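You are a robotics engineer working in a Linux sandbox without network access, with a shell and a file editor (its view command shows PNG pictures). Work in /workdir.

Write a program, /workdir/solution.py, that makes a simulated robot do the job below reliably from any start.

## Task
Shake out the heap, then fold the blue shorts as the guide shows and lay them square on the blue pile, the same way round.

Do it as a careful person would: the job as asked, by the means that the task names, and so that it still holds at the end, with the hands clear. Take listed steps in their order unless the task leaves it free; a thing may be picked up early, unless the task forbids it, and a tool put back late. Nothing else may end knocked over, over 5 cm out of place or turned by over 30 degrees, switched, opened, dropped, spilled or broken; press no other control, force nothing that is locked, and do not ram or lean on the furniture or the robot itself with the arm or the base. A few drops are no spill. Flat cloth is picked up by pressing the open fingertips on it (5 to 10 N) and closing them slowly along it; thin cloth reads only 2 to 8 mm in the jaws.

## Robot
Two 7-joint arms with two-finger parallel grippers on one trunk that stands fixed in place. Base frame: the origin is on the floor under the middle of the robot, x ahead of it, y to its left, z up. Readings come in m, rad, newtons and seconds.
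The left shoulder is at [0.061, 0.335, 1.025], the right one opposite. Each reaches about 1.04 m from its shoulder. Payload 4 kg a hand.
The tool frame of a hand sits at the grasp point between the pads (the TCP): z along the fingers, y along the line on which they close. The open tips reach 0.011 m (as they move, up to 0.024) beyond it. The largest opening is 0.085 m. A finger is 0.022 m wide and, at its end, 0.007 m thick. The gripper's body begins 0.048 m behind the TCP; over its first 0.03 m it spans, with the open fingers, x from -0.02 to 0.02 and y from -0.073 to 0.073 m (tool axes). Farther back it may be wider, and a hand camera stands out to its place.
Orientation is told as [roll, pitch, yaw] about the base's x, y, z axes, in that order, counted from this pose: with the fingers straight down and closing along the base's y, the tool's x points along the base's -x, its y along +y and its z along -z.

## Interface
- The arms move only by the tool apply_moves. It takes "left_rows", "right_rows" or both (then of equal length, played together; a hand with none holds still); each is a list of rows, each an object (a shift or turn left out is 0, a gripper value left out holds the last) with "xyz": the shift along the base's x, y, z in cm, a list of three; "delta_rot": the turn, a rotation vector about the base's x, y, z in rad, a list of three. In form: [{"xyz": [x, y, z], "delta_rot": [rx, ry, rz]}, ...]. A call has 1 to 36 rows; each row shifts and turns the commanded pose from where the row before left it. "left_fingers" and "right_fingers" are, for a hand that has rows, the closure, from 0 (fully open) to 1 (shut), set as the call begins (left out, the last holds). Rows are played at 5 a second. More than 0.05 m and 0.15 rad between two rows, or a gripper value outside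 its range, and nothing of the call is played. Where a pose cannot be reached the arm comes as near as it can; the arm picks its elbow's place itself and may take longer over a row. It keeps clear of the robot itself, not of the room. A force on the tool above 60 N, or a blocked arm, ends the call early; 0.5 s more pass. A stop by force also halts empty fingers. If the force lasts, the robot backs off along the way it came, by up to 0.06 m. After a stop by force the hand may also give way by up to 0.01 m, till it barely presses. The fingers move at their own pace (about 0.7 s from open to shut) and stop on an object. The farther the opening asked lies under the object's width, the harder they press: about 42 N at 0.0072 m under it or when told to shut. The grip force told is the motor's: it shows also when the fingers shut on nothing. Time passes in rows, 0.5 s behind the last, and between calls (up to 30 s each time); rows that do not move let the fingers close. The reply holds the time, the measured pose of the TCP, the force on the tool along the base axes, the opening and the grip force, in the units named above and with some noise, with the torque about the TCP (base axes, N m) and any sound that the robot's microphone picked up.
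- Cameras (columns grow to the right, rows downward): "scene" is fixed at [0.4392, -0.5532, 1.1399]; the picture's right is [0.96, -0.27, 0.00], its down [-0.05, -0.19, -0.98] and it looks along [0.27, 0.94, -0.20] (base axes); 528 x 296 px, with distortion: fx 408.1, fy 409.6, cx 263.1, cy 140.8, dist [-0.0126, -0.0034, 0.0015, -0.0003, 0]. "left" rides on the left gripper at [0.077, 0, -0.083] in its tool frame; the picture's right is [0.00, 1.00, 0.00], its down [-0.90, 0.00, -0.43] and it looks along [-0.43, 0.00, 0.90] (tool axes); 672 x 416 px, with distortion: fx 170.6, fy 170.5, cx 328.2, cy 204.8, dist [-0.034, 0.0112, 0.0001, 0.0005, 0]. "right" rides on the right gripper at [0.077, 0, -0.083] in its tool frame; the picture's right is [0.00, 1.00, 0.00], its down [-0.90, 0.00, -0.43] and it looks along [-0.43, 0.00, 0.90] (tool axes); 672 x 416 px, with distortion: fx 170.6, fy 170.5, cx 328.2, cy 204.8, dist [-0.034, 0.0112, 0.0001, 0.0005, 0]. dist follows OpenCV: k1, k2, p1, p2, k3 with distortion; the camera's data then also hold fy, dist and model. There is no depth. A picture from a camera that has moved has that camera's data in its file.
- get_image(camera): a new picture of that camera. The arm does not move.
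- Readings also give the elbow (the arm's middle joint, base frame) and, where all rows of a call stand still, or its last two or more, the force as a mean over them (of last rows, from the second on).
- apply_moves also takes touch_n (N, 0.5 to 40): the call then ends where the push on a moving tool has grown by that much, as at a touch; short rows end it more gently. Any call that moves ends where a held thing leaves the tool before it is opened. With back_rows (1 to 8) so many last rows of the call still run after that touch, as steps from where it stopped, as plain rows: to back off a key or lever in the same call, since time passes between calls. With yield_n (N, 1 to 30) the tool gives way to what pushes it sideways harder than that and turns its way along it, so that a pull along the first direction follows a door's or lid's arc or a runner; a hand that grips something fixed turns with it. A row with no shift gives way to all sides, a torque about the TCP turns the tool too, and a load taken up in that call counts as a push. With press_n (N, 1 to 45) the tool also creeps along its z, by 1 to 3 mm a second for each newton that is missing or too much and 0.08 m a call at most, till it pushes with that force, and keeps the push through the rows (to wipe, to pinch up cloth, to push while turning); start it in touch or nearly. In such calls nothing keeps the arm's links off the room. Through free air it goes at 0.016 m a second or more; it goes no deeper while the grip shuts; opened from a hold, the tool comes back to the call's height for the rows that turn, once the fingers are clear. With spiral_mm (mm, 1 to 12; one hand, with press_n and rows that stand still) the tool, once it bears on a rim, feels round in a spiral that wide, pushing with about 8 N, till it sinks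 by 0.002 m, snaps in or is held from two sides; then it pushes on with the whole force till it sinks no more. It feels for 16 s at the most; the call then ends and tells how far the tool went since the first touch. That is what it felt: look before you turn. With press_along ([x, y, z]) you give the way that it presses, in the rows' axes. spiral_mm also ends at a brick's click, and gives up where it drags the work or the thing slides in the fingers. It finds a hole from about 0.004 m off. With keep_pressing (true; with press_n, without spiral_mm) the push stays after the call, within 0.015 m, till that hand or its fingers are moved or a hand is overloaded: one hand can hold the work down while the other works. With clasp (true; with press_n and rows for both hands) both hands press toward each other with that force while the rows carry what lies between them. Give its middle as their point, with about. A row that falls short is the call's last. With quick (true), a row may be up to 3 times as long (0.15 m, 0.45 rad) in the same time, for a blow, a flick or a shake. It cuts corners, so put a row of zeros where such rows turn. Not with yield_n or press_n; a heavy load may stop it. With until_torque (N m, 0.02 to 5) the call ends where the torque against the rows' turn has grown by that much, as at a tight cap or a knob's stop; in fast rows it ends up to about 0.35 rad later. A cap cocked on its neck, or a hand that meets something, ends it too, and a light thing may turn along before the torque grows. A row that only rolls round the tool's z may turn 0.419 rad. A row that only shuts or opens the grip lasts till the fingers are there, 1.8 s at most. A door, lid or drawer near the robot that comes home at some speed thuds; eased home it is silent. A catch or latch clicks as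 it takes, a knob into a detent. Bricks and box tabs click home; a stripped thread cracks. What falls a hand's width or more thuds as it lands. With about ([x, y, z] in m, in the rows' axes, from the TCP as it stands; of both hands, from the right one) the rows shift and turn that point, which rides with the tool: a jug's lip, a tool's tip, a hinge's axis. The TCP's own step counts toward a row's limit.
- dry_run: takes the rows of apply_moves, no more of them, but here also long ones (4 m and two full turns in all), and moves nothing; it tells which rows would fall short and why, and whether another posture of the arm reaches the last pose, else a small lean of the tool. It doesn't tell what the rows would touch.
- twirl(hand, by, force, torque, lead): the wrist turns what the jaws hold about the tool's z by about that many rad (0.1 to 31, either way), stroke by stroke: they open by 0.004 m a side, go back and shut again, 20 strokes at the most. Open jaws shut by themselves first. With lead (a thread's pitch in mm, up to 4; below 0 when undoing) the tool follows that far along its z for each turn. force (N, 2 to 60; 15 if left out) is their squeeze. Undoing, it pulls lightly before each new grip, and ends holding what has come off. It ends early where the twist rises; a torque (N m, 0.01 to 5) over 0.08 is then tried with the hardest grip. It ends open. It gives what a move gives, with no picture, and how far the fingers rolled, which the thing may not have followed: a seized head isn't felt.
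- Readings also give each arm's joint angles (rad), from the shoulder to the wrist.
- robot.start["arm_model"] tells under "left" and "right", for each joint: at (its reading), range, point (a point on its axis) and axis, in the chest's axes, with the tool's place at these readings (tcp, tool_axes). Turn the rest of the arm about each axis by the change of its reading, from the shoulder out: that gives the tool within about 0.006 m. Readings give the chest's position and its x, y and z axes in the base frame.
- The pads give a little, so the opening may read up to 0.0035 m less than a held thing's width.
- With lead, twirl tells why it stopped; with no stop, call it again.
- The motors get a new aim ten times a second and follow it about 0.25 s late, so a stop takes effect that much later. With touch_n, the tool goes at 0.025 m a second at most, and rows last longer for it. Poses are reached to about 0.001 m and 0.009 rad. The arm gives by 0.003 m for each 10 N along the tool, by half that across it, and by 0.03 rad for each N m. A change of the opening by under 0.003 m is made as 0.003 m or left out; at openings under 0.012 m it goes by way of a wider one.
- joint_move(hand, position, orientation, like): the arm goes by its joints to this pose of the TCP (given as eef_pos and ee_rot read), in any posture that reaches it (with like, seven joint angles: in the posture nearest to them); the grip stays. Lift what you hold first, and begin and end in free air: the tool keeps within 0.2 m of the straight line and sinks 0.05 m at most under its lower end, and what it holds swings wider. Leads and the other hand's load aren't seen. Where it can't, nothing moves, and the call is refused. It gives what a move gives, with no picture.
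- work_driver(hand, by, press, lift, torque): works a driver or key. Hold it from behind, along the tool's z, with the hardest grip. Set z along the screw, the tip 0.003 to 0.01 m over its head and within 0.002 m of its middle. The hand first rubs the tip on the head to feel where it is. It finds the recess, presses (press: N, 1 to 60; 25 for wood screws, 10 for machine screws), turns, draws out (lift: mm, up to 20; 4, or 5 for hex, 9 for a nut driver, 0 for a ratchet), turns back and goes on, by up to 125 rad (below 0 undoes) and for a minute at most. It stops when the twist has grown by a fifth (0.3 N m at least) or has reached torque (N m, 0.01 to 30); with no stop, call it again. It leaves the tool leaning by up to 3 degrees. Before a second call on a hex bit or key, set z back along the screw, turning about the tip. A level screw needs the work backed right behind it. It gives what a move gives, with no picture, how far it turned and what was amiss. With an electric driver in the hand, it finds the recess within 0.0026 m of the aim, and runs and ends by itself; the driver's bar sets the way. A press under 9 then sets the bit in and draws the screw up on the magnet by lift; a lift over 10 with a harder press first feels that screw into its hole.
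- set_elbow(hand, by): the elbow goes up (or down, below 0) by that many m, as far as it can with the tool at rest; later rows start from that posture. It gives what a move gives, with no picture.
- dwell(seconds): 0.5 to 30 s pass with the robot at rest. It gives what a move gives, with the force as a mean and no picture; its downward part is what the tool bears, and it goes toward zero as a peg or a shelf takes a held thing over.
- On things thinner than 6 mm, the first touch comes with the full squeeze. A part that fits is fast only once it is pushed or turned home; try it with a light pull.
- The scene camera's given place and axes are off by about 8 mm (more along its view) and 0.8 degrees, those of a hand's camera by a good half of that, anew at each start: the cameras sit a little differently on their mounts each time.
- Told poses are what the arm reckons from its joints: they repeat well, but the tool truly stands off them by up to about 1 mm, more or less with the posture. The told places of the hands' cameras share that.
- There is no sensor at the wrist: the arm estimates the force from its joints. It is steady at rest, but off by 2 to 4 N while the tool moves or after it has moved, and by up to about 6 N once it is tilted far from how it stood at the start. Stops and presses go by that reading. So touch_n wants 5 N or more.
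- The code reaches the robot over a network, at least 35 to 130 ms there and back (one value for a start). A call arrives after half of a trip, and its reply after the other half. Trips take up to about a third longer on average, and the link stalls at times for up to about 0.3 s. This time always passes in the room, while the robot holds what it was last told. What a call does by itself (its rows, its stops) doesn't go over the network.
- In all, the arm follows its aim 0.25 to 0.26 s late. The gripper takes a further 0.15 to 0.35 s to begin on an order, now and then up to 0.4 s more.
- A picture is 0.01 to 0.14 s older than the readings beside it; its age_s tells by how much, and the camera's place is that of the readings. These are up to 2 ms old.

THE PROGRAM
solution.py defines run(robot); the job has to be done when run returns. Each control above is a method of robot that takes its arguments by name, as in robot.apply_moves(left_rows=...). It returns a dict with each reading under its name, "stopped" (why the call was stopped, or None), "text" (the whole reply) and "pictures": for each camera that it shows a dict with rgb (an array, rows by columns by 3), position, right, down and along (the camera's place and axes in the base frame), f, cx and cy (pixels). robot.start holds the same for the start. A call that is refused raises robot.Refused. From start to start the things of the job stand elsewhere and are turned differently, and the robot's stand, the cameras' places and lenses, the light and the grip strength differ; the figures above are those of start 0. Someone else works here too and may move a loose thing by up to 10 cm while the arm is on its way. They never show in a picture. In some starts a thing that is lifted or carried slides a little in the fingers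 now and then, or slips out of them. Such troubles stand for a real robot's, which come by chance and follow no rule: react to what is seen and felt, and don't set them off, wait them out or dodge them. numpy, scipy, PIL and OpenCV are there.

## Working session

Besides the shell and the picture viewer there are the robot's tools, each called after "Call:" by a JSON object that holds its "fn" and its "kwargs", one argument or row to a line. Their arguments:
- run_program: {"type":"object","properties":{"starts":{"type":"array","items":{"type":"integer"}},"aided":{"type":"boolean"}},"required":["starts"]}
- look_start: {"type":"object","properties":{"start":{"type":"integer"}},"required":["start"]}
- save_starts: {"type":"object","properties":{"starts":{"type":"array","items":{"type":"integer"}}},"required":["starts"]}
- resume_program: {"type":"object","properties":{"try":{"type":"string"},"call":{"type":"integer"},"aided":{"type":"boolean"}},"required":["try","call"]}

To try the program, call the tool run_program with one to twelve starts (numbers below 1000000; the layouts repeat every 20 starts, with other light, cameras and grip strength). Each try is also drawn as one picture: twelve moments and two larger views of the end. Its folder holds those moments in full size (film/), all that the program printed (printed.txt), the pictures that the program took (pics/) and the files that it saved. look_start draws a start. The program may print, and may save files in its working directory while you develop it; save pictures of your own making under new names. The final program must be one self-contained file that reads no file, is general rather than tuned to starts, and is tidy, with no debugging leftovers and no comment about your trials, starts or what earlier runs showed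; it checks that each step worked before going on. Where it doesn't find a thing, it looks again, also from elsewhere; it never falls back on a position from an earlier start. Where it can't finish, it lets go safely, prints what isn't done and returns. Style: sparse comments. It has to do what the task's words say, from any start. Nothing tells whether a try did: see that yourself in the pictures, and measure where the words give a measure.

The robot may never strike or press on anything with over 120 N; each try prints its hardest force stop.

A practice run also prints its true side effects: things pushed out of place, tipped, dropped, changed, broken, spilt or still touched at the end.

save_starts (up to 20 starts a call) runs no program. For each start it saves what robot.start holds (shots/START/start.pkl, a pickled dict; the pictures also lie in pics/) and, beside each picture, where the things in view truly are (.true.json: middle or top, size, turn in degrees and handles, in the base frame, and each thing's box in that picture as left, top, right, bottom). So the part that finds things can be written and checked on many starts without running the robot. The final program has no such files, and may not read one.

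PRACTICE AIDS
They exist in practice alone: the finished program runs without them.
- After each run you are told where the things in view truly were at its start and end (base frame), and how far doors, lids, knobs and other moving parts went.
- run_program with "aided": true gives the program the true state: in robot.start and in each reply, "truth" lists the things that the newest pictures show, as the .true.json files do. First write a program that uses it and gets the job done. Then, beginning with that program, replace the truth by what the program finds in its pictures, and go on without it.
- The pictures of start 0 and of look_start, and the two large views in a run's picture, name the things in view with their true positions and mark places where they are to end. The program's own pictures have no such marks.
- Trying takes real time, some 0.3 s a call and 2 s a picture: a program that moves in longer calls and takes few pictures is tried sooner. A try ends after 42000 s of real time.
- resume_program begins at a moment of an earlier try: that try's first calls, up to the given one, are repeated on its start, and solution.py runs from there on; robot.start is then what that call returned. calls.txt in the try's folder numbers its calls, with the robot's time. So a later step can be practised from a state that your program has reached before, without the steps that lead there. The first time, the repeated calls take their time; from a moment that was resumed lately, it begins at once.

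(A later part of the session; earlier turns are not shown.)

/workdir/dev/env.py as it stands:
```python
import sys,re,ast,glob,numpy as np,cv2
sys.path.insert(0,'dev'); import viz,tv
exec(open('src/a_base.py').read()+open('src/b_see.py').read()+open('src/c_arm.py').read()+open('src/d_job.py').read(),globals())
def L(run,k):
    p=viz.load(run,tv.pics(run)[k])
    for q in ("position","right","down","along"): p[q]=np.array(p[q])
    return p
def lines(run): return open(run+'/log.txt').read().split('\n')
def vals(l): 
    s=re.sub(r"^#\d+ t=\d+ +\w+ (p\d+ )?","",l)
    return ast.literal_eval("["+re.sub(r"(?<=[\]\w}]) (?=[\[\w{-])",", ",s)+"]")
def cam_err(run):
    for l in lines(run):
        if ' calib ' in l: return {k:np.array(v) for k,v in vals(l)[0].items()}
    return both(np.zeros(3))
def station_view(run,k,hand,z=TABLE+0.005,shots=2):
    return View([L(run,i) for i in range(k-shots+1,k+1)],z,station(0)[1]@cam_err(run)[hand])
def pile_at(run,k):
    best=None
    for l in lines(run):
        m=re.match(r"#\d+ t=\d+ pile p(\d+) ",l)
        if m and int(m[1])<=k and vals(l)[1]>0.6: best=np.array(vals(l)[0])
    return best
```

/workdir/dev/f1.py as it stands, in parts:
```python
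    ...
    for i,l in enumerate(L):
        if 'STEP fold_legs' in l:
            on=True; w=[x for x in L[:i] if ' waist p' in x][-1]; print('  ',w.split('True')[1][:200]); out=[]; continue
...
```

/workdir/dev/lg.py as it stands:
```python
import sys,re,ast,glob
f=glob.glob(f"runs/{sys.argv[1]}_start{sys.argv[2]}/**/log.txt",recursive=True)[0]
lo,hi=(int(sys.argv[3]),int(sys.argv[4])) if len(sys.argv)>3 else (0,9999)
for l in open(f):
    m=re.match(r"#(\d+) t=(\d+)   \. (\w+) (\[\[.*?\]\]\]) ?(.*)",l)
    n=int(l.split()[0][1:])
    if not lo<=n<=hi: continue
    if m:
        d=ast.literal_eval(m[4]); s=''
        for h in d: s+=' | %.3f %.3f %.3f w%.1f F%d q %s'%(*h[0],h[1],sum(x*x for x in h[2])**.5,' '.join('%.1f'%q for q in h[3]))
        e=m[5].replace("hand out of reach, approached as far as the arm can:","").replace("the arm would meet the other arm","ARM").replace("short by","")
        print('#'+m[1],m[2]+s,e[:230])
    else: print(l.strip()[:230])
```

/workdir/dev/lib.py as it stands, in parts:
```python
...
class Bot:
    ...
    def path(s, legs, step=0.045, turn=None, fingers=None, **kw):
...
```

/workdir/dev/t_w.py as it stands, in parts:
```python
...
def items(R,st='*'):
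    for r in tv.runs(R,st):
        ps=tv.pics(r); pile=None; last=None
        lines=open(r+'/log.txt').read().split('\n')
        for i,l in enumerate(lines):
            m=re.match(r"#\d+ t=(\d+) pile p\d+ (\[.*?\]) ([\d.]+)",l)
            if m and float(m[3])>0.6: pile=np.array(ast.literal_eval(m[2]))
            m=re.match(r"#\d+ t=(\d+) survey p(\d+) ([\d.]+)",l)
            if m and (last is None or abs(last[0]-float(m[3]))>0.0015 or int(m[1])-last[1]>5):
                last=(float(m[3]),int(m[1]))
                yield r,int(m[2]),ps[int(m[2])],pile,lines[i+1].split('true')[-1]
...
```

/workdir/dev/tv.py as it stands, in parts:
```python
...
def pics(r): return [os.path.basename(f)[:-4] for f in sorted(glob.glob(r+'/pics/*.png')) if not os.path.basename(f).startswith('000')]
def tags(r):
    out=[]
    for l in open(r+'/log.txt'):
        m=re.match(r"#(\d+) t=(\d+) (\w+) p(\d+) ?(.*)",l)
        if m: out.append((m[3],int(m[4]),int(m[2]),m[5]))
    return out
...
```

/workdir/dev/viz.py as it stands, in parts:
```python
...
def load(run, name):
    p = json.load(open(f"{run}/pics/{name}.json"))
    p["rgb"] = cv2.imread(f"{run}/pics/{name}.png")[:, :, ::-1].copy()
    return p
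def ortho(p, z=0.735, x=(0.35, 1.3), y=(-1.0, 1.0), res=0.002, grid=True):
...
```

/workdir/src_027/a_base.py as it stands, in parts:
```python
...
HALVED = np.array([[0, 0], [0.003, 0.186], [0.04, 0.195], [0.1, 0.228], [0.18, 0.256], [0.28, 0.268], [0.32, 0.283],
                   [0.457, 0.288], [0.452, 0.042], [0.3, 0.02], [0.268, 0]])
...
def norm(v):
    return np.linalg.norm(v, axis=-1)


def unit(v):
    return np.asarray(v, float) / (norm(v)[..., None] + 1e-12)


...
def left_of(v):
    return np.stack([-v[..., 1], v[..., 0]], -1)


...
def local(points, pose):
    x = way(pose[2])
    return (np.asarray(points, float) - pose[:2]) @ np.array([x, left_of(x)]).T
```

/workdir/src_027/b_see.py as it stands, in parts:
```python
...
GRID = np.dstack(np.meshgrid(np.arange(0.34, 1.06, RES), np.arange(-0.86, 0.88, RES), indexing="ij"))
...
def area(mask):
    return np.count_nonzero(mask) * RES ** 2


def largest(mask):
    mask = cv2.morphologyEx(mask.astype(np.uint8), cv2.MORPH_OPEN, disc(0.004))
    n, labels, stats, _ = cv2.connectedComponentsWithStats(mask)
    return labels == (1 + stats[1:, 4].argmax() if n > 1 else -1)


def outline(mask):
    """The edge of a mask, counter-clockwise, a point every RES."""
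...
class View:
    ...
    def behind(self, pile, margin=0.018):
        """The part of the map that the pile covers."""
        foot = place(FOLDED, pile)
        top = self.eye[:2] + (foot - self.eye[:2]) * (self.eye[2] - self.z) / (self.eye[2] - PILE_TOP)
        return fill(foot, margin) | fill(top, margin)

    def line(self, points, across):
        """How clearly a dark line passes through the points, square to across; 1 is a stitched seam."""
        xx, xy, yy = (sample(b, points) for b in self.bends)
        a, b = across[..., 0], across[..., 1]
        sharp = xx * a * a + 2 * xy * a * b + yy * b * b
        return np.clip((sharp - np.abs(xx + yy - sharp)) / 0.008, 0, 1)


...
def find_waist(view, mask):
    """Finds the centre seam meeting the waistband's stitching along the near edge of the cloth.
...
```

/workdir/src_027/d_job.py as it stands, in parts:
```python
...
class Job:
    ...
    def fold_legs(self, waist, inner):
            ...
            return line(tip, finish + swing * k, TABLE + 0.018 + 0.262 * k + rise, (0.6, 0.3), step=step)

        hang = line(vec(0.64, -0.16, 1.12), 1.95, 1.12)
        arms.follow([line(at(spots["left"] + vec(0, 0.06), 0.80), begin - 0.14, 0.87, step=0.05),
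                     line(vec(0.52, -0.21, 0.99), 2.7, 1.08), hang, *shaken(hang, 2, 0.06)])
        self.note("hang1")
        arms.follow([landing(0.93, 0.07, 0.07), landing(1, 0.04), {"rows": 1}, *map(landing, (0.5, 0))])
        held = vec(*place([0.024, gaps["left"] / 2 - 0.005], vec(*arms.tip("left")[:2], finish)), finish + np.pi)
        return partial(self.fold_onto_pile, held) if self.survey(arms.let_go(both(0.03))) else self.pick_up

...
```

View /workdir/v/b.png

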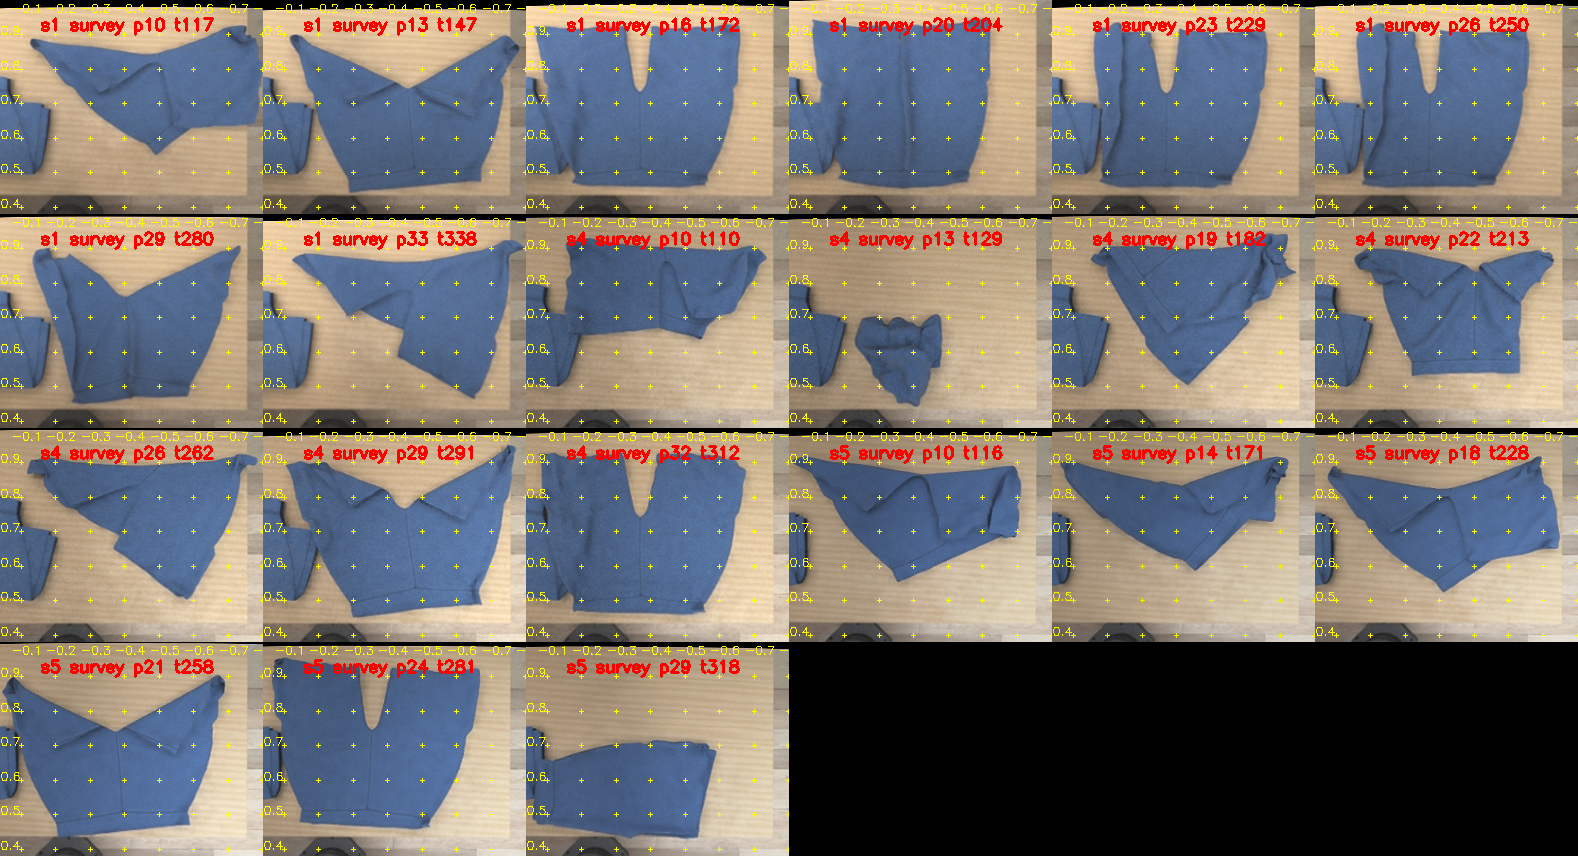

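```bash
cd /workdir; python3 dev/tv.py 027 '8:survey,7:survey,9:survey,10:survey,11:survey,0:survey:0,2:survey:0,3:survey:0,6:survey:0' 0.38,1.0,-0.80,-0.04 0.0029 6 0.74; for k in 1 4 5 7 8 9 10 11; do echo == $k; grep -E " (waist|nowaist|span|trailed) p" runs/027_start$k/log.txt | cut -c1-140; done
```

```text
== 1
#24 t=63 trailed p6 [0.566, 0.388] 0.0 1.0
#32 t=88 trailed p7 [0.564, -0.336] 0.0 1.0
#37 t=103 span p7 0.574
#45 t=117 nowaist p10 0.382
#50 t=133 span p10 0.572
#58 t=147 waist p13 [0.466, -0.48, 0.1] 0.99 [[0.003, 0.189], [-0.002, -0.184]] True [[0.279, -0.006], [0.279, -0.006]] [[0.462, 0.316], [0.
#68 t=172 waist p16 [0.465, -0.368, 0.01] 0.989 [[0.013, 0.188], [0.006, -0.185]] True [[0.458, 0.045], [0.456, -0.039]] [[0.46, 0.295], [0.
#86 t=204 waist p20 [0.46, -0.367, -0.029] 0.938 [[0.023, 0.181], [0.029, -0.182]] True None [[0.473, 0.271], [0.488, -0.229]]
#96 t=229 waist p23 [0.464, -0.366, -0.0] 0.992 [[0.014, 0.183], [0.01, -0.182]] True [[0.439, 0.048], [0.447, -0.04]] [[0.452, 0.198], [0.4
#106 t=250 waist p26 [0.464, -0.364, -0.029] 0.996 [[0.003, 0.181], [0.015, -0.186]] True [[0.439, 0.055], [0.446, -0.025]] [[0.445, 0.205],
#106 t=250 nowaist p26 0.996
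#111 t=264 span p26 0.564
#119 t=280 waist p29 [0.477, -0.424, -0.052] 0.794 [[-0.026, 0.17], [0.012, -0.152]] False [[0.282, 0.04], [0.282, 0.04]] [[0.401, 0.304], [
#127 t=308 trailed p30 [0.654, -0.244] 0.0 1.0
#132 t=322 span p30 0.567
#140 t=338 nowaist p33 0.212
#145 t=351 span p33 0.575
== 4
#24 t=60 trailed p6 [0.694, 0.342] 0.0 1.0
#32 t=84 trailed p7 [0.664, -0.348] 0.0 1.0
#37 t=95 span p7 0.474
#45 t=110 waist p10 [0.654, -0.511, 0.219] 0.655 [[0.043, 0.157], [0.037, -0.138]] False None [[0.332, 0.287], [0.202, -0.24]]
#54 t=129 nowaist p13 0.323
#63 t=153 trailed p16 [0.726, -0.352] 0.0 1.0
#68 t=166 span p16 0.457
#76 t=182 nowaist p19 0.376
#81 t=198 span p19 0.548
#89 t=213 waist p22 [0.542, -0.496, -0.03] 1.0 [[-0.01, 0.174], [0.007, -0.131]] False [[0.29, 0.001], [0.311, -0.016]] [[0.329, 0.344], [0.
#97 t=235 trailed p23 [0.676, -0.306] 0.0 1.0
#102 t=246 span p23 0.546
#110 t=262 nowaist p26 0.314
#115 t=277 span p26 0.573
#123 t=291 waist p29 [0.478, -0.49, 0.155] 0.912 [[0.011, 0.191], [-0.01, -0.176]] True [[0.35, 0.044], [0.29, -0.003]] [[0.468, 0.312], [0.
#133 t=312 waist p32 [0.466, -0.371, 0.03] 1.0 [[0.016, 0.193], [0.001, -0.178]] True [[0.457, 0.044], [0.456, -0.064]] [[0.464, 0.276], [0.
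#148 t=350 trailed p34 [0.686, 0.318] 0.0 1.0
== 5
#24 t=60 trailed p6 [0.65, 0.36] 0.0 1.0
#32 t=87 trailed p7 [0.536, -0.326] 0.0 1.0
#37 t=102 span p7 0.571
#45 t=116 waist p10 [0.615, -0.485, 0.177] 0.857 [[-0.031, 0.139], [0.037, -0.218]] False None [[0.364, 0.375], [0.231, -0.247]]
#53 t=141 trailed p11 [0.618, -0.196] 0.0 1.0
#58 t=155 span p11 0.57
#66 t=171 waist p14 [0.671, -0.541, 0.6] 0.609 [[-0.015, 0.119], [-0.025, -0.152]] False None [[0.454, 0.266], [0.11, -0.269]]
#74 t=196 trailed p15 [0.636, -0.334] 0.0 1.0
#79 t=212 span p15 0.567
#87 t=228 nowaist p18 0.442
#92 t=244 span p18 0.566
#100 t=258 waist p21 [0.454, -0.392, 0.041] 0.941 [[-0.015, 0.183], [0.013, -0.192]] True [[0.287, 0.008], [0.287, 0.008]] [[0.449, 0.306], 
#110 t=281 waist p24 [0.468, -0.332, -0.095] 1.0 [[-0.003, 0.183], [0.016, -0.18]] True [[0.456, 0.063], [0.458, -0.036]] [[0.451, 0.3], [0.
== 7
#23 t=60 trailed p6 [0.624, 0.33] 0.0 1.0
#31 t=85 trailed p7 [0.578, -0.322] 0.0 1.0
#36 t=95 span p7 0.517
#44 t=110 waist p10 [0.61, -0.411, -0.03] 1.0 [[0.003, 0.186], [0.006, -0.186]] True [[0.27, 0.006], [0.27, 0.006]] [[0.283, 0.29], [0.283, 
#54 t=137 waist p13 [0.464, -0.328, -0.01] 1.0 [[0.007, 0.183], [0.005, -0.192]] True [[0.444, 0.043], [0.45, -0.04]] [[0.441, 0.297], [0.45
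#86 t=186 waist p23 [0.475, -0.316, -0.15] 0.613 [[-0.023, 0.195], [0.004, -0.203]] True None [[0.219, 0.202], [0.242, -0.212]]
#96 t=210 nowaist p26 0.449
#107 t=237 trailed p29 [0.708, -0.342] 0.0 1.0
#112 t=248 span p29 0.436
#120 t=262 nowaist p32 0.189
#125 t=279 span p32 0.552
#133 t=294 waist p35 [0.54, -0.459, 0.368] 0.942 [[0.017, 0.14], [-0.035, -0.132]] False [[0.284, -0.045], [0.284, -0.045]] [[0.464, 0.233],
#140 t=317 trailed p36 [0.782, -0.348] 0.0 1.0
#144 t=334 trailed p37 [0.61, -0.228] 0.0 0.7
#149 t=349 span p37 0.414
== 8
#23 t=57 trailed p6 [0.586, 0.334] 0.0 1.0
#31 t=86 trailed p7 [0.694, -0.306] 0.0 1.0
#36 t=96 span p7 0.463
#44 t=111 waist p10 [0.661, -0.481, 0.28] 0.983 [[0.057, 0.183], [-0.023, -0.084]] False None [[0.308, 0.277], [0.197, -0.222]]
#52 t=135 trailed p11 [0.68, -0.372] 0.0 1.0
#57 t=148 span p11 0.434
#65 t=162 nowaist p14 0.255
#70 t=175 span p14 0.468
#78 t=189 nowaist p17 0.315
#83 t=201 span p17 0.469
#91 t=215 nowaist p20 0.275
#102 t=242 trailed p23 [0.634, -0.328] 0.0 1.0
#107 t=253 span p23 0.521
#115 t=268 nowaist p26 0.326
#126 t=296 trailed p29 [0.624, -0.362] 0.0 1.0
#131 t=306 span p29 0.476
#139 t=320 nowaist p32 0.418
#144 t=335 span p32 0.56
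#152 t=350 waist p35 [0.592, -0.265, -0.264] 0.991 [[0.015, 0.137], [-0.005, -0.18]] False [[0.264, 0.001], [0.264, 0.001]] [[0.262, 0.253],
== 9
#24 t=64 trailed p6 [0.696, 0.334] 0.0 1.0
#32 t=93 trailed p7 [0.598, -0.288] 0.0 1.0
#37 t=105 span p7 0.572
#45 t=120 nowaist p10 0.34
#50 t=136 span p10 0.572
#58 t=150 waist p13 [0.49, -0.473, 0.05] 0.951 [[0.006, 0.184], [0.008, -0.182]] True [[0.286, -0.01], [0.286, -0.01]] [[0.435, 0.332], [0.4
#68 t=171 waist p16 [0.468, -0.351, -0.0] 1.0 [[0.011, 0.178], [0.002, -0.182]] True [[0.446, 0.052], [0.448, -0.042]] [[0.437, 0.297], [0.4
#86 t=200 waist p20 [0.462, -0.352, 0.03] 0.997 [[0.027, 0.171], [0.018, -0.179]] True None [[0.471, 0.247], [0.48, -0.229]]
#96 t=223 waist p23 [0.466, -0.361, -0.003] 1.0 [[0.004, 0.18], [0.013, -0.172]] True [[0.451, 0.055], [0.448, -0.044]] [[0.444, 0.291], [0.
== 10
#24 t=60 trailed p6 [0.646, 0.354] 0.0 1.0
#32 t=84 trailed p7 [0.608, -0.338] 0.0 1.0
#37 t=96 span p7 0.513
#45 t=111 waist p10 [0.612, -0.534, 0.146] 0.785 [[-0.025, 0.126], [0.05, -0.231]] False [[0.271, 0.001], [0.271, 0.001]] [[0.365, 0.332], [
#53 t=140 trailed p11 [0.47, -0.332] 0.0 1.0
#58 t=151 span p11 0.573
#66 t=167 nowaist p14 0.257
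#71 t=183 span p14 0.574
#79 t=198 waist p17 [0.466, -0.421, -0.0] 0.914 [[0.012, 0.192], [0.007, -0.189]] True [[0.29, -0.002], [0.29, -0.002]] [[0.456, 0.308], [0.
#89 t=222 waist p20 [0.458, -0.33, -0.05] 1.0 [[0.007, 0.19], [0.008, -0.187]] True [[0.448, 0.05], [0.46, -0.037]] [[0.454, 0.305], [0.467,
#139 t=336 trailed p31 [0.628, -0.36] 0.0 1.0
#144 t=350 span p31 0.533
== 11
#23 t=62 trailed p6 [0.586, 0.34] 0.0 1.0
#31 t=88 trailed p7 [0.604, -0.396] 0.0 1.0
#36 t=100 span p7 0.496
#44 t=115 waist p10 [0.624, -0.472, 0.064] 1.0 [[0.001, 0.183], [0.006, -0.186]] True [[0.274, -0.009], [0.274, -0.009]] [[0.352, 0.303], [0
#54 t=137 waist p13 [0.466, -0.326, -0.03] 1.0 [[-0.0, 0.189], [0.012, -0.186]] True [[0.438, 0.037], [0.446, -0.027]] [[0.445, 0.282], [0.4
#105 t=250 trailed p24 [0.586, -0.262] 0.0 1.0
#110 t=262 span p24 0.543
#118 t=277 nowaist p27 0.369
#123 t=293 span p27 0.569
#131 t=307 waist p30 [0.46, -0.474, 0.08] 1.0 [[0.007, 0.188], [-0.001, -0.183]] True [[0.283, 0.002], [0.283, 0.002]] [[0.47, 0.295], [0.42
#141 t=331 waist p33 [0.46, -0.332, -0.0] 0.999 [[0.006, 0.183], [0.01, -0.18]] True [[0.444, 0.044], [0.451, -0.045]] [[0.45, 0.289], [0.46
```

View /workdir/v/b.png

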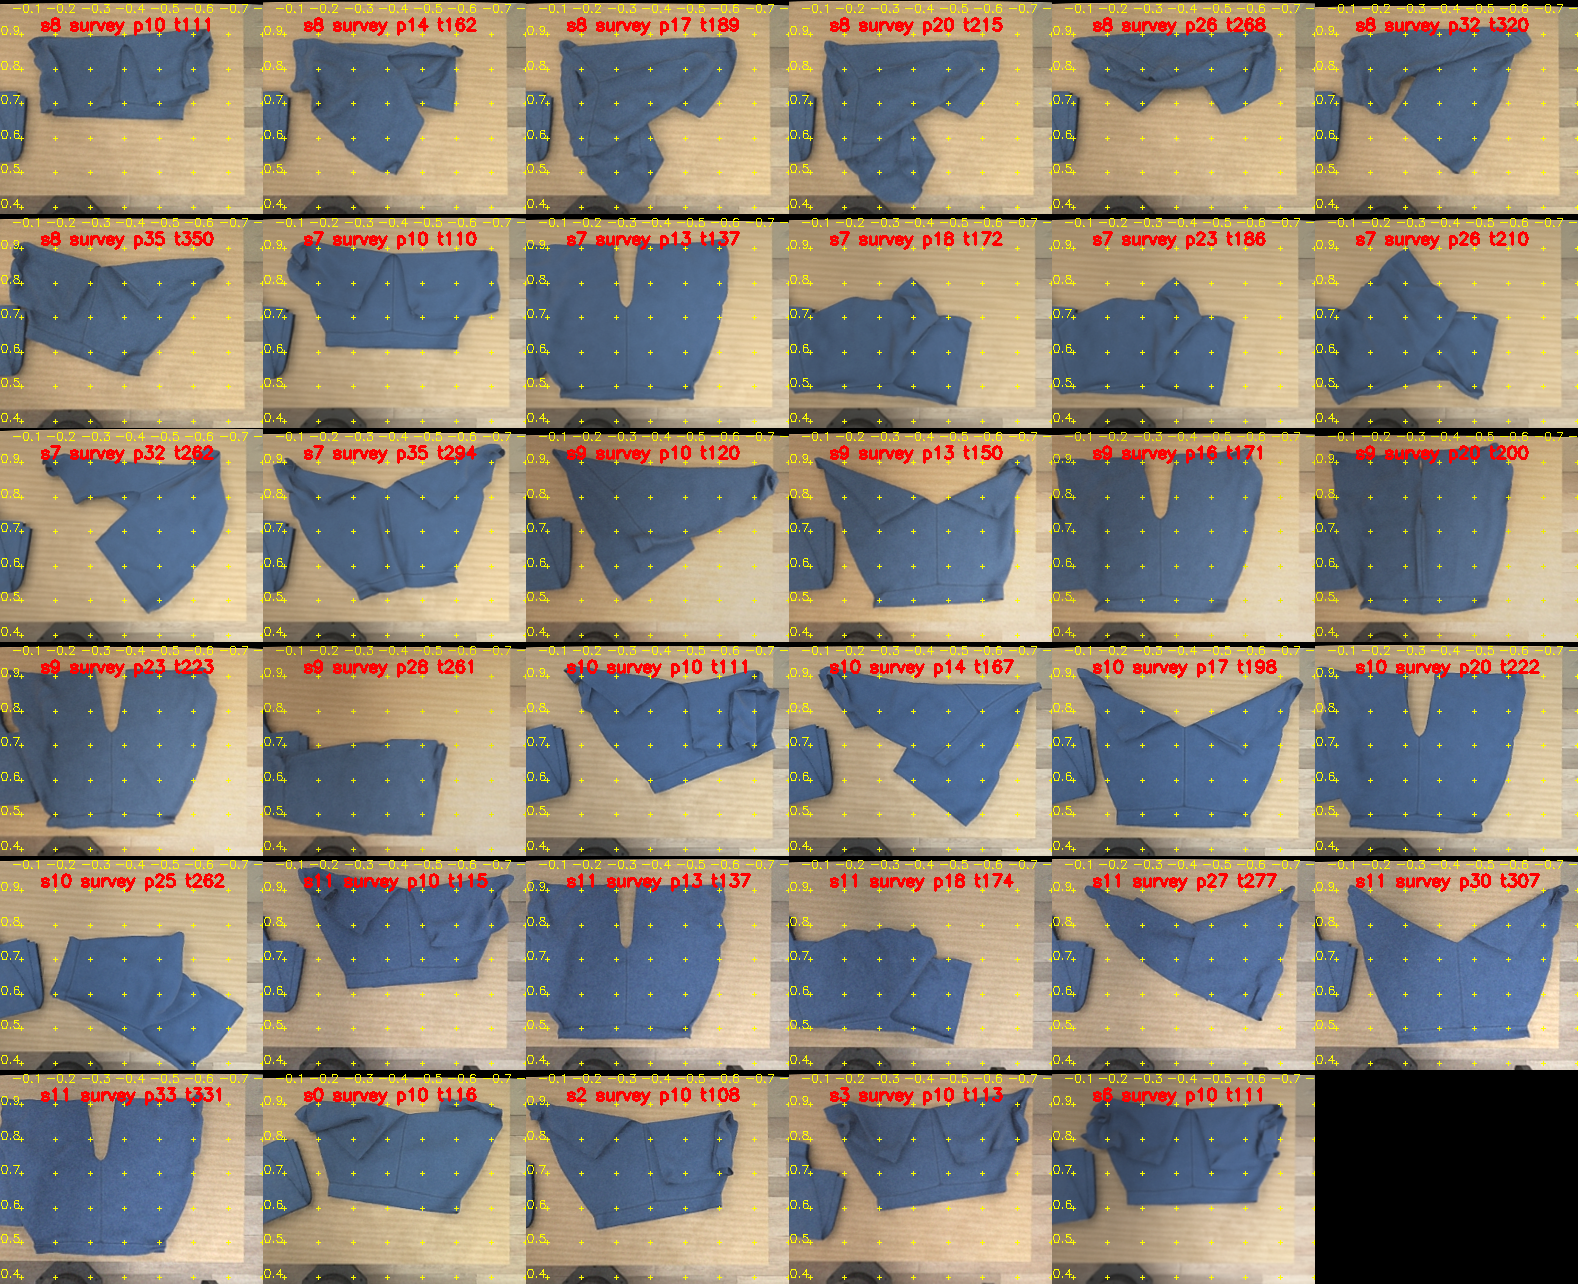

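```bash
cd /workdir; python3 dev/lg.py 027 11 62 72 | cut -c1-220; python3 - <<'E'
import sys; sys.path.insert(0,'dev')
import cv2,numpy as np,tv,viz
a=[]
for k in (0,2,6,7,10,11):
    r=f'runs/027_start{k}'; ps=tv.pics(r); T=tv.tags(r)
    t=[t for t in T if t[0]=='hang1']
    im=viz.load(r,ps[t[0][1]])['rgb'][:,:,::-1]
    c=cv2.convertScaleAbs(im,alpha=1.4); cv2.putText(c,f's{k}',(5,15),0,0.5,(0,0,255),1); a.append(c)
    L=open(r+'/log.txt').read().split('\n'); i=[i for i,l in enumerate(L) if ' hang1 ' in l][0]; print(k,L[i+1])
cv2.imwrite('v/b.png',np.vstack([np.hstack(a[:3]),np.hstack(a[3:])]))
E
```

```text
#62 t=148 closed p14
#62 t=148     true [[0.908, -0.6, 0.75], [0.901, -0.061, 0.762], [0.461, -0.137, 0.745], [0.465, -0.519, 0.74]] [0.461, -0.327, 0.736] 0.89 0.786
#62 t=148 fold1 p14 {'left': [0.49, -0.327], 'right': [0.886, -0.334]} {'left': 0.038, 'right': 0.08} -0.019 [[-0.02, 0.691], [-0.024, 0.32]]
#62 t=148     true [[0.908, -0.6, 0.75], [0.901, -0.061, 0.762], [0.461, -0.137, 0.745], [0.465, -0.519, 0.74]] [0.461, -0.327, 0.736] 0.89 0.786
#63 152 | 0.484 -0.327 0.762 w38.5 F5 q 1.3 1.3 0.0 0.8 0.9 1.0 -1.7 | 0.881 -0.335 0.762 w80.5 F2 q -0.2 1.3 -0.6 0.9 1.0 0.6 -0.5 
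#64 153 | 0.484 -0.327 0.761 w38.5 F8 q 1.3 1.3 0.0 0.8 0.9 1.0 -1.7 | 0.881 -0.335 0.752 w80.8 F6 q -0.2 1.3 -0.6 0.9 1.0 0.6 -0.5 
#65 154 | 0.484 -0.328 0.761 w38.5 F9 q 1.3 1.3 0.0 0.8 0.9 1.0 -1.7 | 0.882 -0.334 0.751 w81.2 F4 q -0.2 1.3 -0.6 0.9 1.0 0.6 -0.5 
#66 160 | 0.484 -0.328 0.762 w4.6 F10 q 1.3 1.3 0.0 0.8 0.9 1.0 -1.8 | 0.884 -0.334 0.761 w5.3 F9 q -0.2 1.3 -0.6 0.9 1.0 0.6 -0.5 
#67 164 | 0.627 -0.158 1.130 w3.8 F6 q 0.8 0.8 -0.4 0.7 0.8 1.3 0.1 | 0.775 -0.531 1.125 w4.6 F3 q -0.6 0.8 -0.7 0.7 0.5 1.2 -1.1 
#68 t=164 hang1 p15
#68 t=164     true [[0.76, -0.586, 0.871], [0.787, -0.399, 0.736], [0.589, -0.085, 0.952], [0.602, -0.156, 0.922]] [0.616, -0.134, 1.112] 0.14 1.119
#69 168 | 0.494 -0.103 0.801 w3.8 F1 q 0.9 0.8 -0.1 1.7 1.3 0.6 -0.4 | 0.451 -0.499 0.775 w4.6 F1 q -0.6 0.6 -0.2 2.2 0.7 0.0 -1.9 
#70 170 | 0.494 -0.103 0.801 w30.1 F1 q 0.9 0.8 -0.1 1.7 1.3 0.6 -0.4 | 0.451 -0.499 0.775 w30.4 F3 q -0.6 0.6 -0.2 2.2 0.7 0.0 -1.9 
#71 172 | 0.479 -0.102 0.912 w30.1 F2 q 0.9 0.6 -0.3 1.7 1.0 0.7 -0.1 | 0.444 -0.499 0.889 w30.4 F2 q -1.1 0.4 -0.7 2.1 0.5 0.4 -1.7 
#72 174 | 0.540 0.022 1.159 w85.1 F2 q 0.6 0.5 -0.1 0.8 0.2 1.7 -0.7 | 0.540 -0.419 1.160 w85.1 F3 q -0.9 0.5 -1.3 1.2 0.6 1.6 -0.2 
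0 #69 t=166     true [[0.762, -0.581, 0.858], [0.822, -0.55, 0.845], [0.621, -0.127, 0.935], [0.599, -0.156, 0.937]] [0.617, -0.135, 1.117] 0.13 1.119
2 #67 t=154     true [[0.771, -0.58, 0.857], [0.817, -0.543, 0.847], [0.642, -0.124, 0.933], [0.605, -0.152, 0.925]] [0.625, -0.127, 1.094] 0.14 1.113
6 #67 t=159     true [[0.77, -0.574, 0.859], [0.819, -0.547, 0.841], [0.648, -0.117, 0.936], [0.599, -0.147, 0.931]] [0.625, -0.121, 1.099] 0.14 1.115
7 #67 t=162     true [[0.778, -0.576, 0.866], [0.812, -0.392, 0.736], [0.601, -0.093, 0.949], [0.595, -0.153, 0.927]] [0.617, -0.135, 1.116] 0.17 1.121
10 #103 t=251     true [[0.762, -0.591, 0.852], [0.752, -0.448, 0.737], [0.594, -0.1, 0.955], [0.612, -0.16, 0.929]] [0.624, -0.131, 1.105] 0.15 1.121
11 #68 t=164     true [[0.76, -0.586, 0.871], [0.787, -0.399, 0.736], [0.589, -0.085, 0.952], [0.602, -0.156, 0.922]] [0.616, -0.134, 1.112] 0.14 1.119
```

View /workdir/v/b.png

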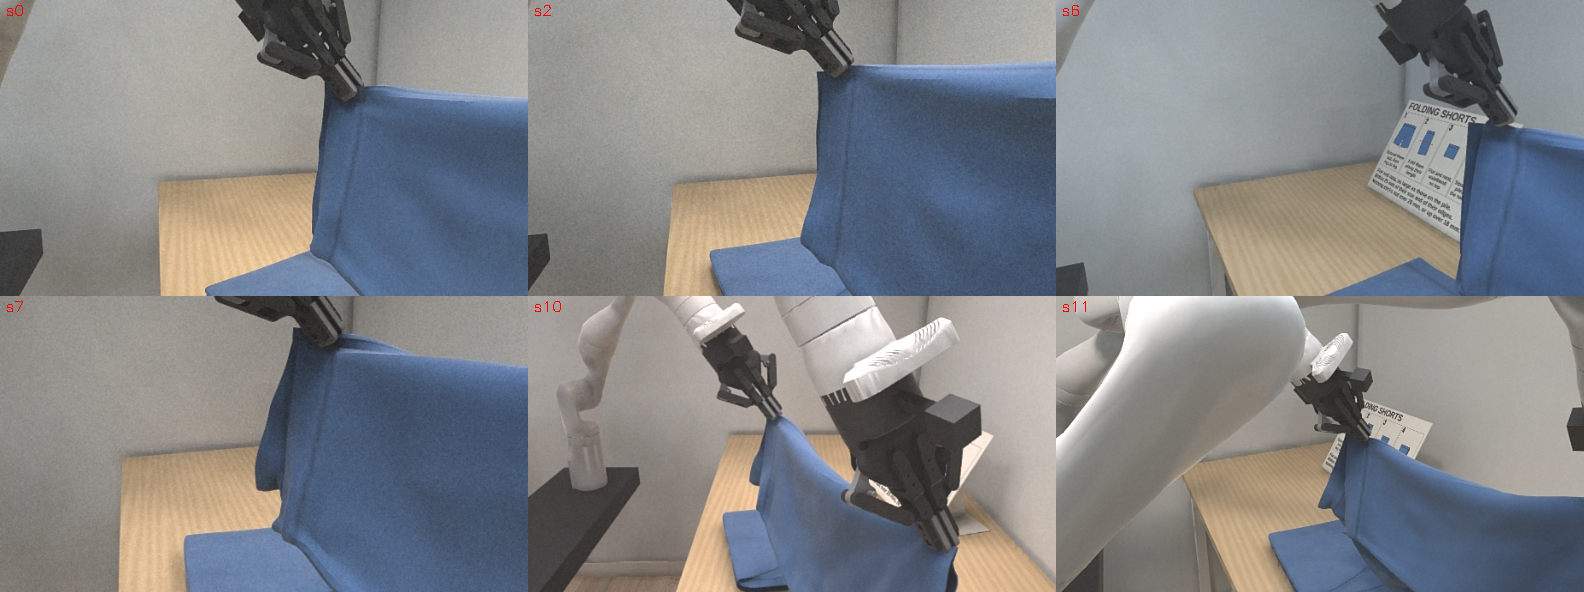

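```bash
cd /workdir; cat > dev/band.py <<'E'
exec(open('dev/env.py').read())
from scipy.ndimage import label, uniform_filter1d
import pickle,os
def find_band(view, mask):
    edge = outline(mask)
    edge = np.roll(edge, -edge[:, 0].argmax(), 0)
    normal = left_of(unit(np.roll(edge, -10, 0) - np.roll(edge, 10, 0)))
    band = view.line(edge + np.arange(0.026, 0.053, 0.002)[:, None, None] * normal, normal).max(0)
    turn = norm(np.roll(normal, 8, 0) - np.roll(normal, -8, 0))
    runs, n = label((uniform_filter1d(band, 15) > 0.55) & (normal[:, 0] > 0.6) & (turn < 0.5))
    if not n: return None
    run = edge[runs == 1 + np.bincount(runs)[1:].argmax()]
    return run[[0, -1]]
a=[]
for R in sys.argv[1].split(','):
  for r in tv.runs(R):
    Ls=lines(r)
    for i,l in enumerate(Ls):
        m=re.match(r"#\d+ t=(\d+) survey p(\d+)",l)
        if not m: continue
        k=int(m[2]); nxt=[x for x in Ls[i+1:i+6] if ' STEP ' in x]
        nxt=nxt[0].split('STEP ')[1] if nxt else ''
        if nxt in('fold_onto_pile','fold_legs','') : continue
        v=station_view(r,k,'right'); pile=pile_at(r,k)
        mask=largest(v.blue & ~v.behind(pile) & (GRID[...,0]<1.0))
        if area(mask)<0.05: continue
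        e=find_band(v,mask); waist,corners,clear=find_waist(v,mask)
        ln=0 if e is None else norm(e[0]-e[1])
        if nxt=='spread' and ln>0.3: print(r,k,'ok',round(ln,3),(norm(e-corners)*1000).round()); continue
        if nxt!='spread' and ln<0.15 and clear<0.6: print(r,k,'none',round(ln,3)); continue
        box=[0.40,0.96,-0.78,-0.06]; res=0.0028
        im=viz.ortho(L(r,k),z=0.74,x=box[:2],y=box[2:],res=res); im=cv2.convertScaleAbs(im,alpha=190/max(60,np.percentile(im.mean(2),75)))
        px=lambda p:(int((box[3]-p[1])/res),int((box[1]-p[0])/res))
        if e is not None: [cv2.circle(im,px(p),4,(0,0,255),1) for p in e]
        if clear>0.6: [cv2.circle(im,px(p),2,(0,255,0),-1) for p in corners]
        cv2.putText(im,f"{R}/{r.split('start')[1]} p{k} {nxt} {ln:.2f}",(30,25),0,0.45,(0,0,255),1); a.append(im)
cols=6
while len(a)%cols: a.append(a[0]*0)
cv2.imwrite('v/b.png',np.vstack([np.hstack(a[i:i+cols]) for i in range(0,len(a),cols)]))
E
python3 dev/band.py 022,027 | awk '{printf "%s; ", $0}' | sed 's/runs\///g; s/_start/\//g'
```

```text
022/0 15 none 0.036; 022/0 18 ok 0.328 [22. 27.]; 022/0 21 ok 0.331 [28. 18.]; 022/0 27 ok 0.316 [28. 20.]; 022/1 10 ok 0.325 [25. 21.]; 022/2 18 none 0.011; 022/2 21 ok 0.318 [21. 23.]; 022/2 24 ok 0.331 [15. 20.]; 022/2 27 ok 0.316 [35. 20.]; 022/3 14 none 0.084; 022/3 17 ok 0.317 [23. 22.]; 022/3 20 ok 0.315 [25. 17.]; 022/3 23 ok 0.317 [26. 18.]; 022/3 32 ok 0.319 [22. 19.]; 022/4 8 none 0.04; 022/4 13 none 0.02; 022/4 23 none 0.078; 022/4 26 ok 0.326 [23. 26.]; 022/4 38 ok 0.306 [37. 26.]; 022/5 10 ok 0.324 [22. 24.]; 022/5 13 ok 0.336 [27. 20.]; 022/5 16 ok 0.333 [20. 22.]; 022/5 25 ok 0.33 [25. 20.]; 022/5 28 ok 0.317 [18. 35.]; 022/6 13 ok 0.321 [22. 25.]; 022/6 16 ok 0.323 [28. 21.]; 022/7 10 none 0.02; 022/7 13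 ok 0.33 [24. 24.]; 022/7 16 ok 0.327 [22. 26.]; 022/7 19 ok 0.3 [49. 19.]; 022/7 28 ok 0.325 [22. 20.]; 027/0 10 ok 0.329 [22. 24.]; 027/1 10 none 0.092; 027/1 13 ok 0.329 [22. 22.]; 027/1 20 ok 0.321 [24. 20.]; 027/1 23 ok 0.308 [24. 34.]; 027/1 33 none 0.012; 027/2 10 ok 0.315 [24. 21.]; 027/3 10 ok 0.319 [24. 22.]; 027/4 19 none 0.032; 027/4 26 none 0.034; 027/5 18 none 0.118; 027/5 21 ok 0.327 [26. 23.]; 027/6 10 ok 0.321 [23. 25.]; 027/7 10 ok 0.327 [23. 23.]; 027/7 26 none 0.121; 027/7 32 none 0.016; 027/8 14 none 0.01; 027/8 17 none 0.018; 027/8 20 none 0.004; 027/8 26 none 0.09; 027/8 32 none 0.032; 027/9 10 none 0.075; 027/9 13 ok 0.32 [22. 23.]; 027/9 20 ok 0.31 [24. 20.]; 027/10 14 none 0.024; 027/11 10 ok 0.325 [25. 22.]; 027/11 27 none 0; 027/11 30 ok 0.327 [23. 24.]; 
```

View /workdir/v/b.png

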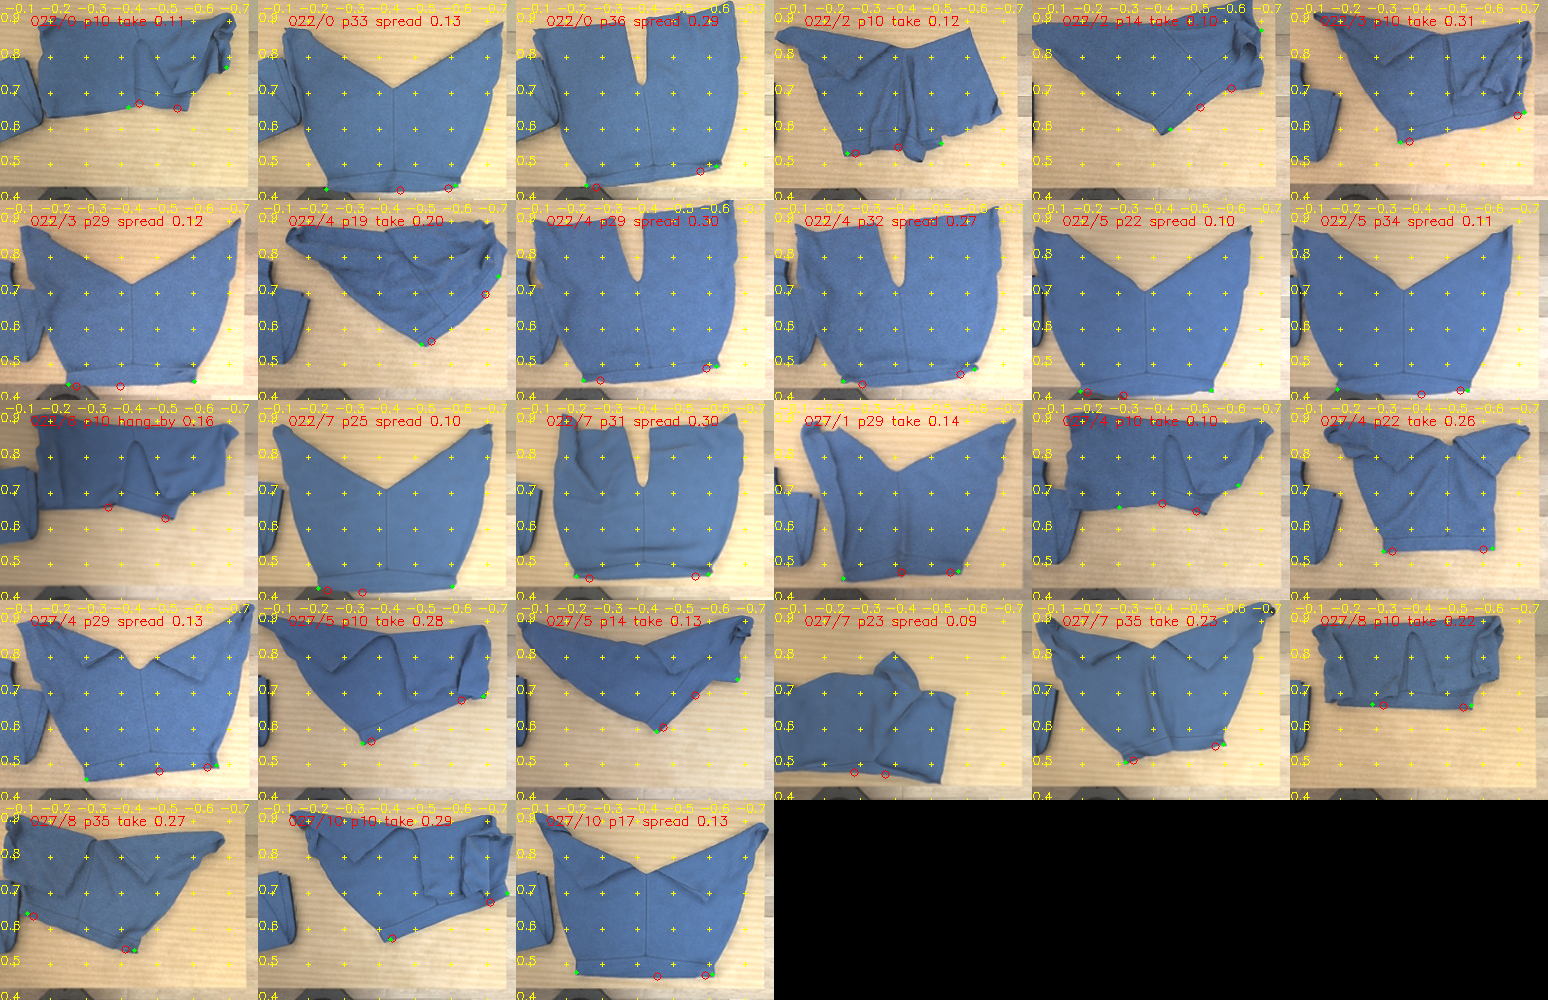

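```bash
cd /workdir; cat > dev/half.py <<'E'
exec(open('dev/env.py').read())
import matplotlib; matplotlib.use('Agg'); import matplotlib.pyplot as plt
plt.figure(figsize=(13,8))
for R,st in [s.split('/') for s in sys.argv[1].split(',')]:
    r=f'runs/{R}_start{st}'
    for l in lines(r):
        m=re.match(r"#\d+ t=(\d+) fold2 p(\d+)",l)
        if not m: continue
        k=int(m[2]); V_=vals(l); v=station_view(r,k,'right'); pile=pile_at(r,k)
        mask=largest(v.blue & ~v.behind(pile,0.005)); e=outline(mask)
        pose=np.array(V_[1][0]); p=local(e,pose)
        b=p[(p[:,0]<0.03)&(p[:,1]>0.03)&(p[:,1]<0.15)]; off=np.median(b[:,0]) if len(b) else 0
        ok=(e[:,0]>0.435)&(e[:,1]>-0.735)
        plt.plot(np.where(ok,p[:,0]-off,np.nan),p[:,1],label=f'{R}/{st} {off:.3f}',lw=0.8)
H=np.vstack([HALVED,HALVED[:1]]); plt.plot(*H.T,'k--'); plt.axis('equal'); plt.legend(); plt.xticks(np.arange(0,0.52,0.02),rotation=90); plt.yticks(np.arange(0,0.32,0.02)); plt.grid(); plt.savefig('v/b.png',dpi=90,bbox_inches='tight')
E
python3 dev/half.py 027/0,027/2,027/6
```

```text
Traceback (most recent call last):
  File "/workdir/dev/half.py", line 2, in <module>
    import matplotlib; matplotlib.use('Agg'); import matplotlib.pyplot as plt
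    ^^^^^^^^^^^^^^^^^
ModuleNotFoundError: No module named 'matplotlib'
```

View /workdir/v/b.png

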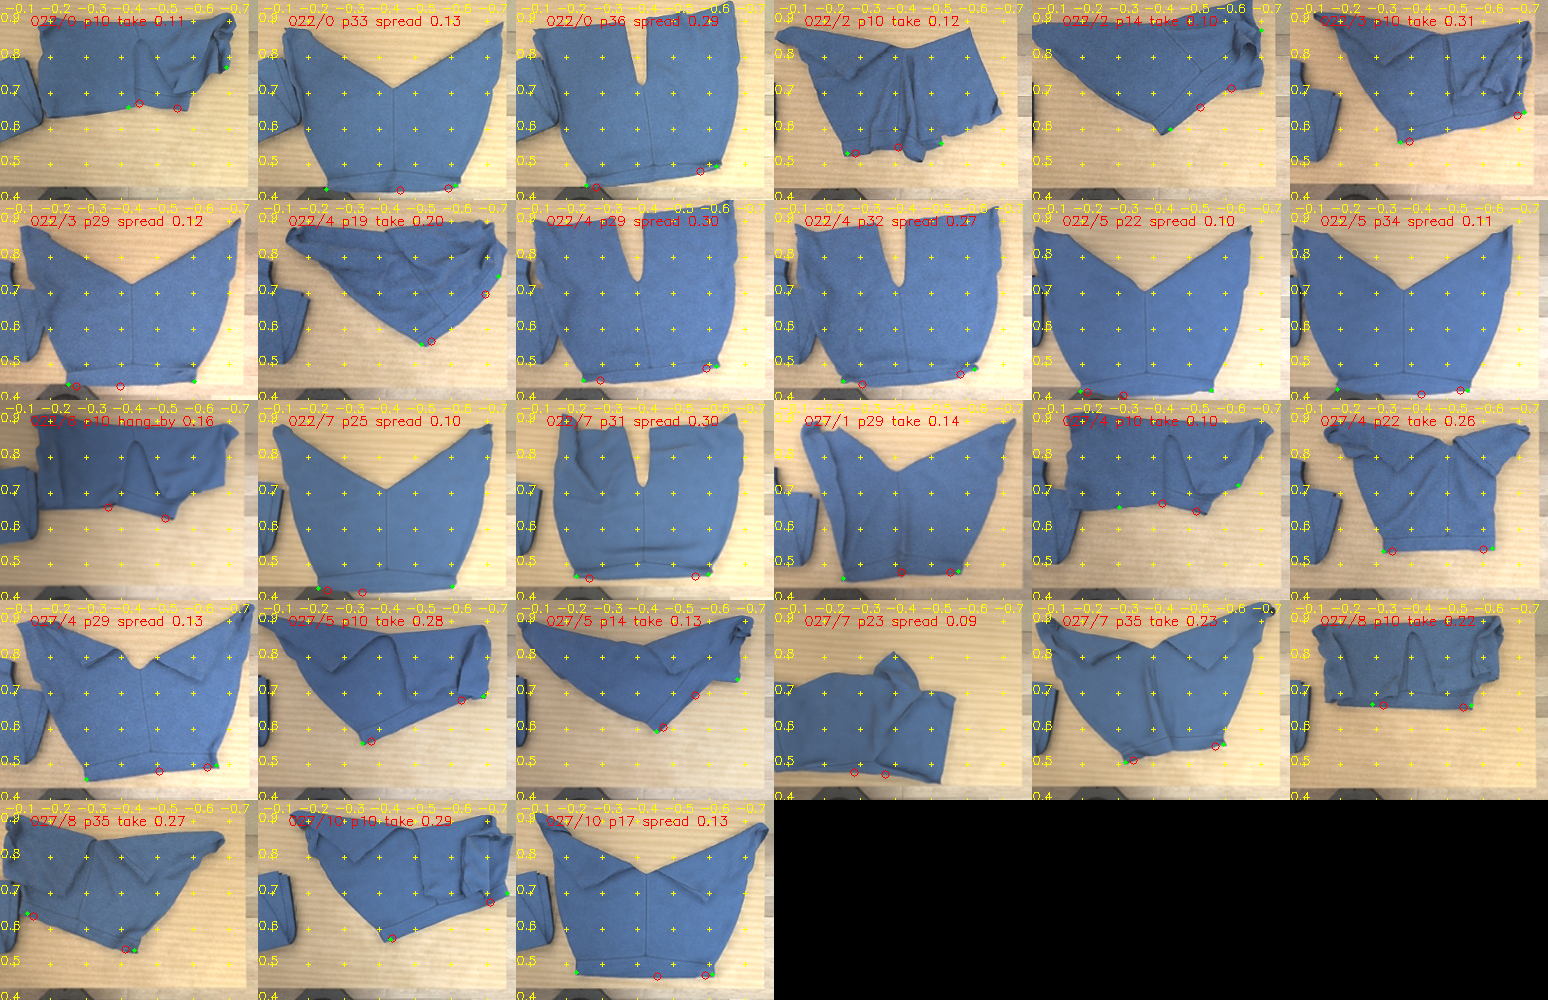

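```bash
cd /workdir; cat > dev/half.py <<'E'
exec(open('dev/env.py').read())
S=1800; im=np.full((int(0.36*S),int(0.56*S),3),255,np.uint8)
px=lambda p:np.round(np.column_stack([(p[:,0]+0.04)*S,(0.33-p[:,1])*S])).astype(np.int32)
for x in np.arange(0,0.52,0.02): cv2.polylines(im,[px(np.array([[x,-0.03],[x,0.33]]))],False,(225,)*3); cv2.putText(im,'%d'%round(100*x),tuple(px(np.array([[x,-0.025]]))[0].tolist()),0,0.4,(0,0,0))
for y in np.arange(0,0.32,0.02): cv2.polylines(im,[px(np.array([[-0.04,y],[0.52,y]]))],False,(225,)*3); cv2.putText(im,'%d'%round(100*y),tuple(px(np.array([[-0.038,y]]))[0].tolist()),0,0.4,(0,0,0))
cols=[(255,0,0),(0,160,0),(0,0,255),(200,0,200),(0,160,200),(160,160,0),(90,90,90),(0,100,255)]; n=0
for R,st in [s.split('/') for s in sys.argv[1].split(',')]:
    r=f'runs/{R}_start{st}'
    for l in lines(r):
        m=re.match(r"#\d+ t=(\d+) fold2 p(\d+)",l)
        if not m: continue
        k=int(m[2]); V_=vals(l); v=station_view(r,k,'right'); pile=pile_at(r,k)
        if V_[1] is None: continue
        mask=largest(v.blue & ~v.behind(pile,0.005)); e=outline(mask)
        pose=np.array(V_[1][0]); p=local(e,pose)
        b=p[(p[:,0]<0.03)&(p[:,1]>0.03)&(p[:,1]<0.15)]; off=np.median(b[:,0]) if len(b) else 0
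        ok=(e[:,0]>0.435)&(e[:,1]>-0.735); p[:,0]-=off
        for q in px(p[ok]): cv2.circle(im,tuple(q.tolist()),1,cols[n%8],-1)
        cv2.putText(im,f'{R}/{st} {off:.3f}',(400,250+18*n),0,0.5,cols[n%8]); n+=1
cv2.polylines(im,[px(HALVED)],True,(0,0,0)); cv2.imwrite('v/b.png',im)
E
python3 dev/half.py 027/0,027/2,027/6
```

```text
(no output)
```

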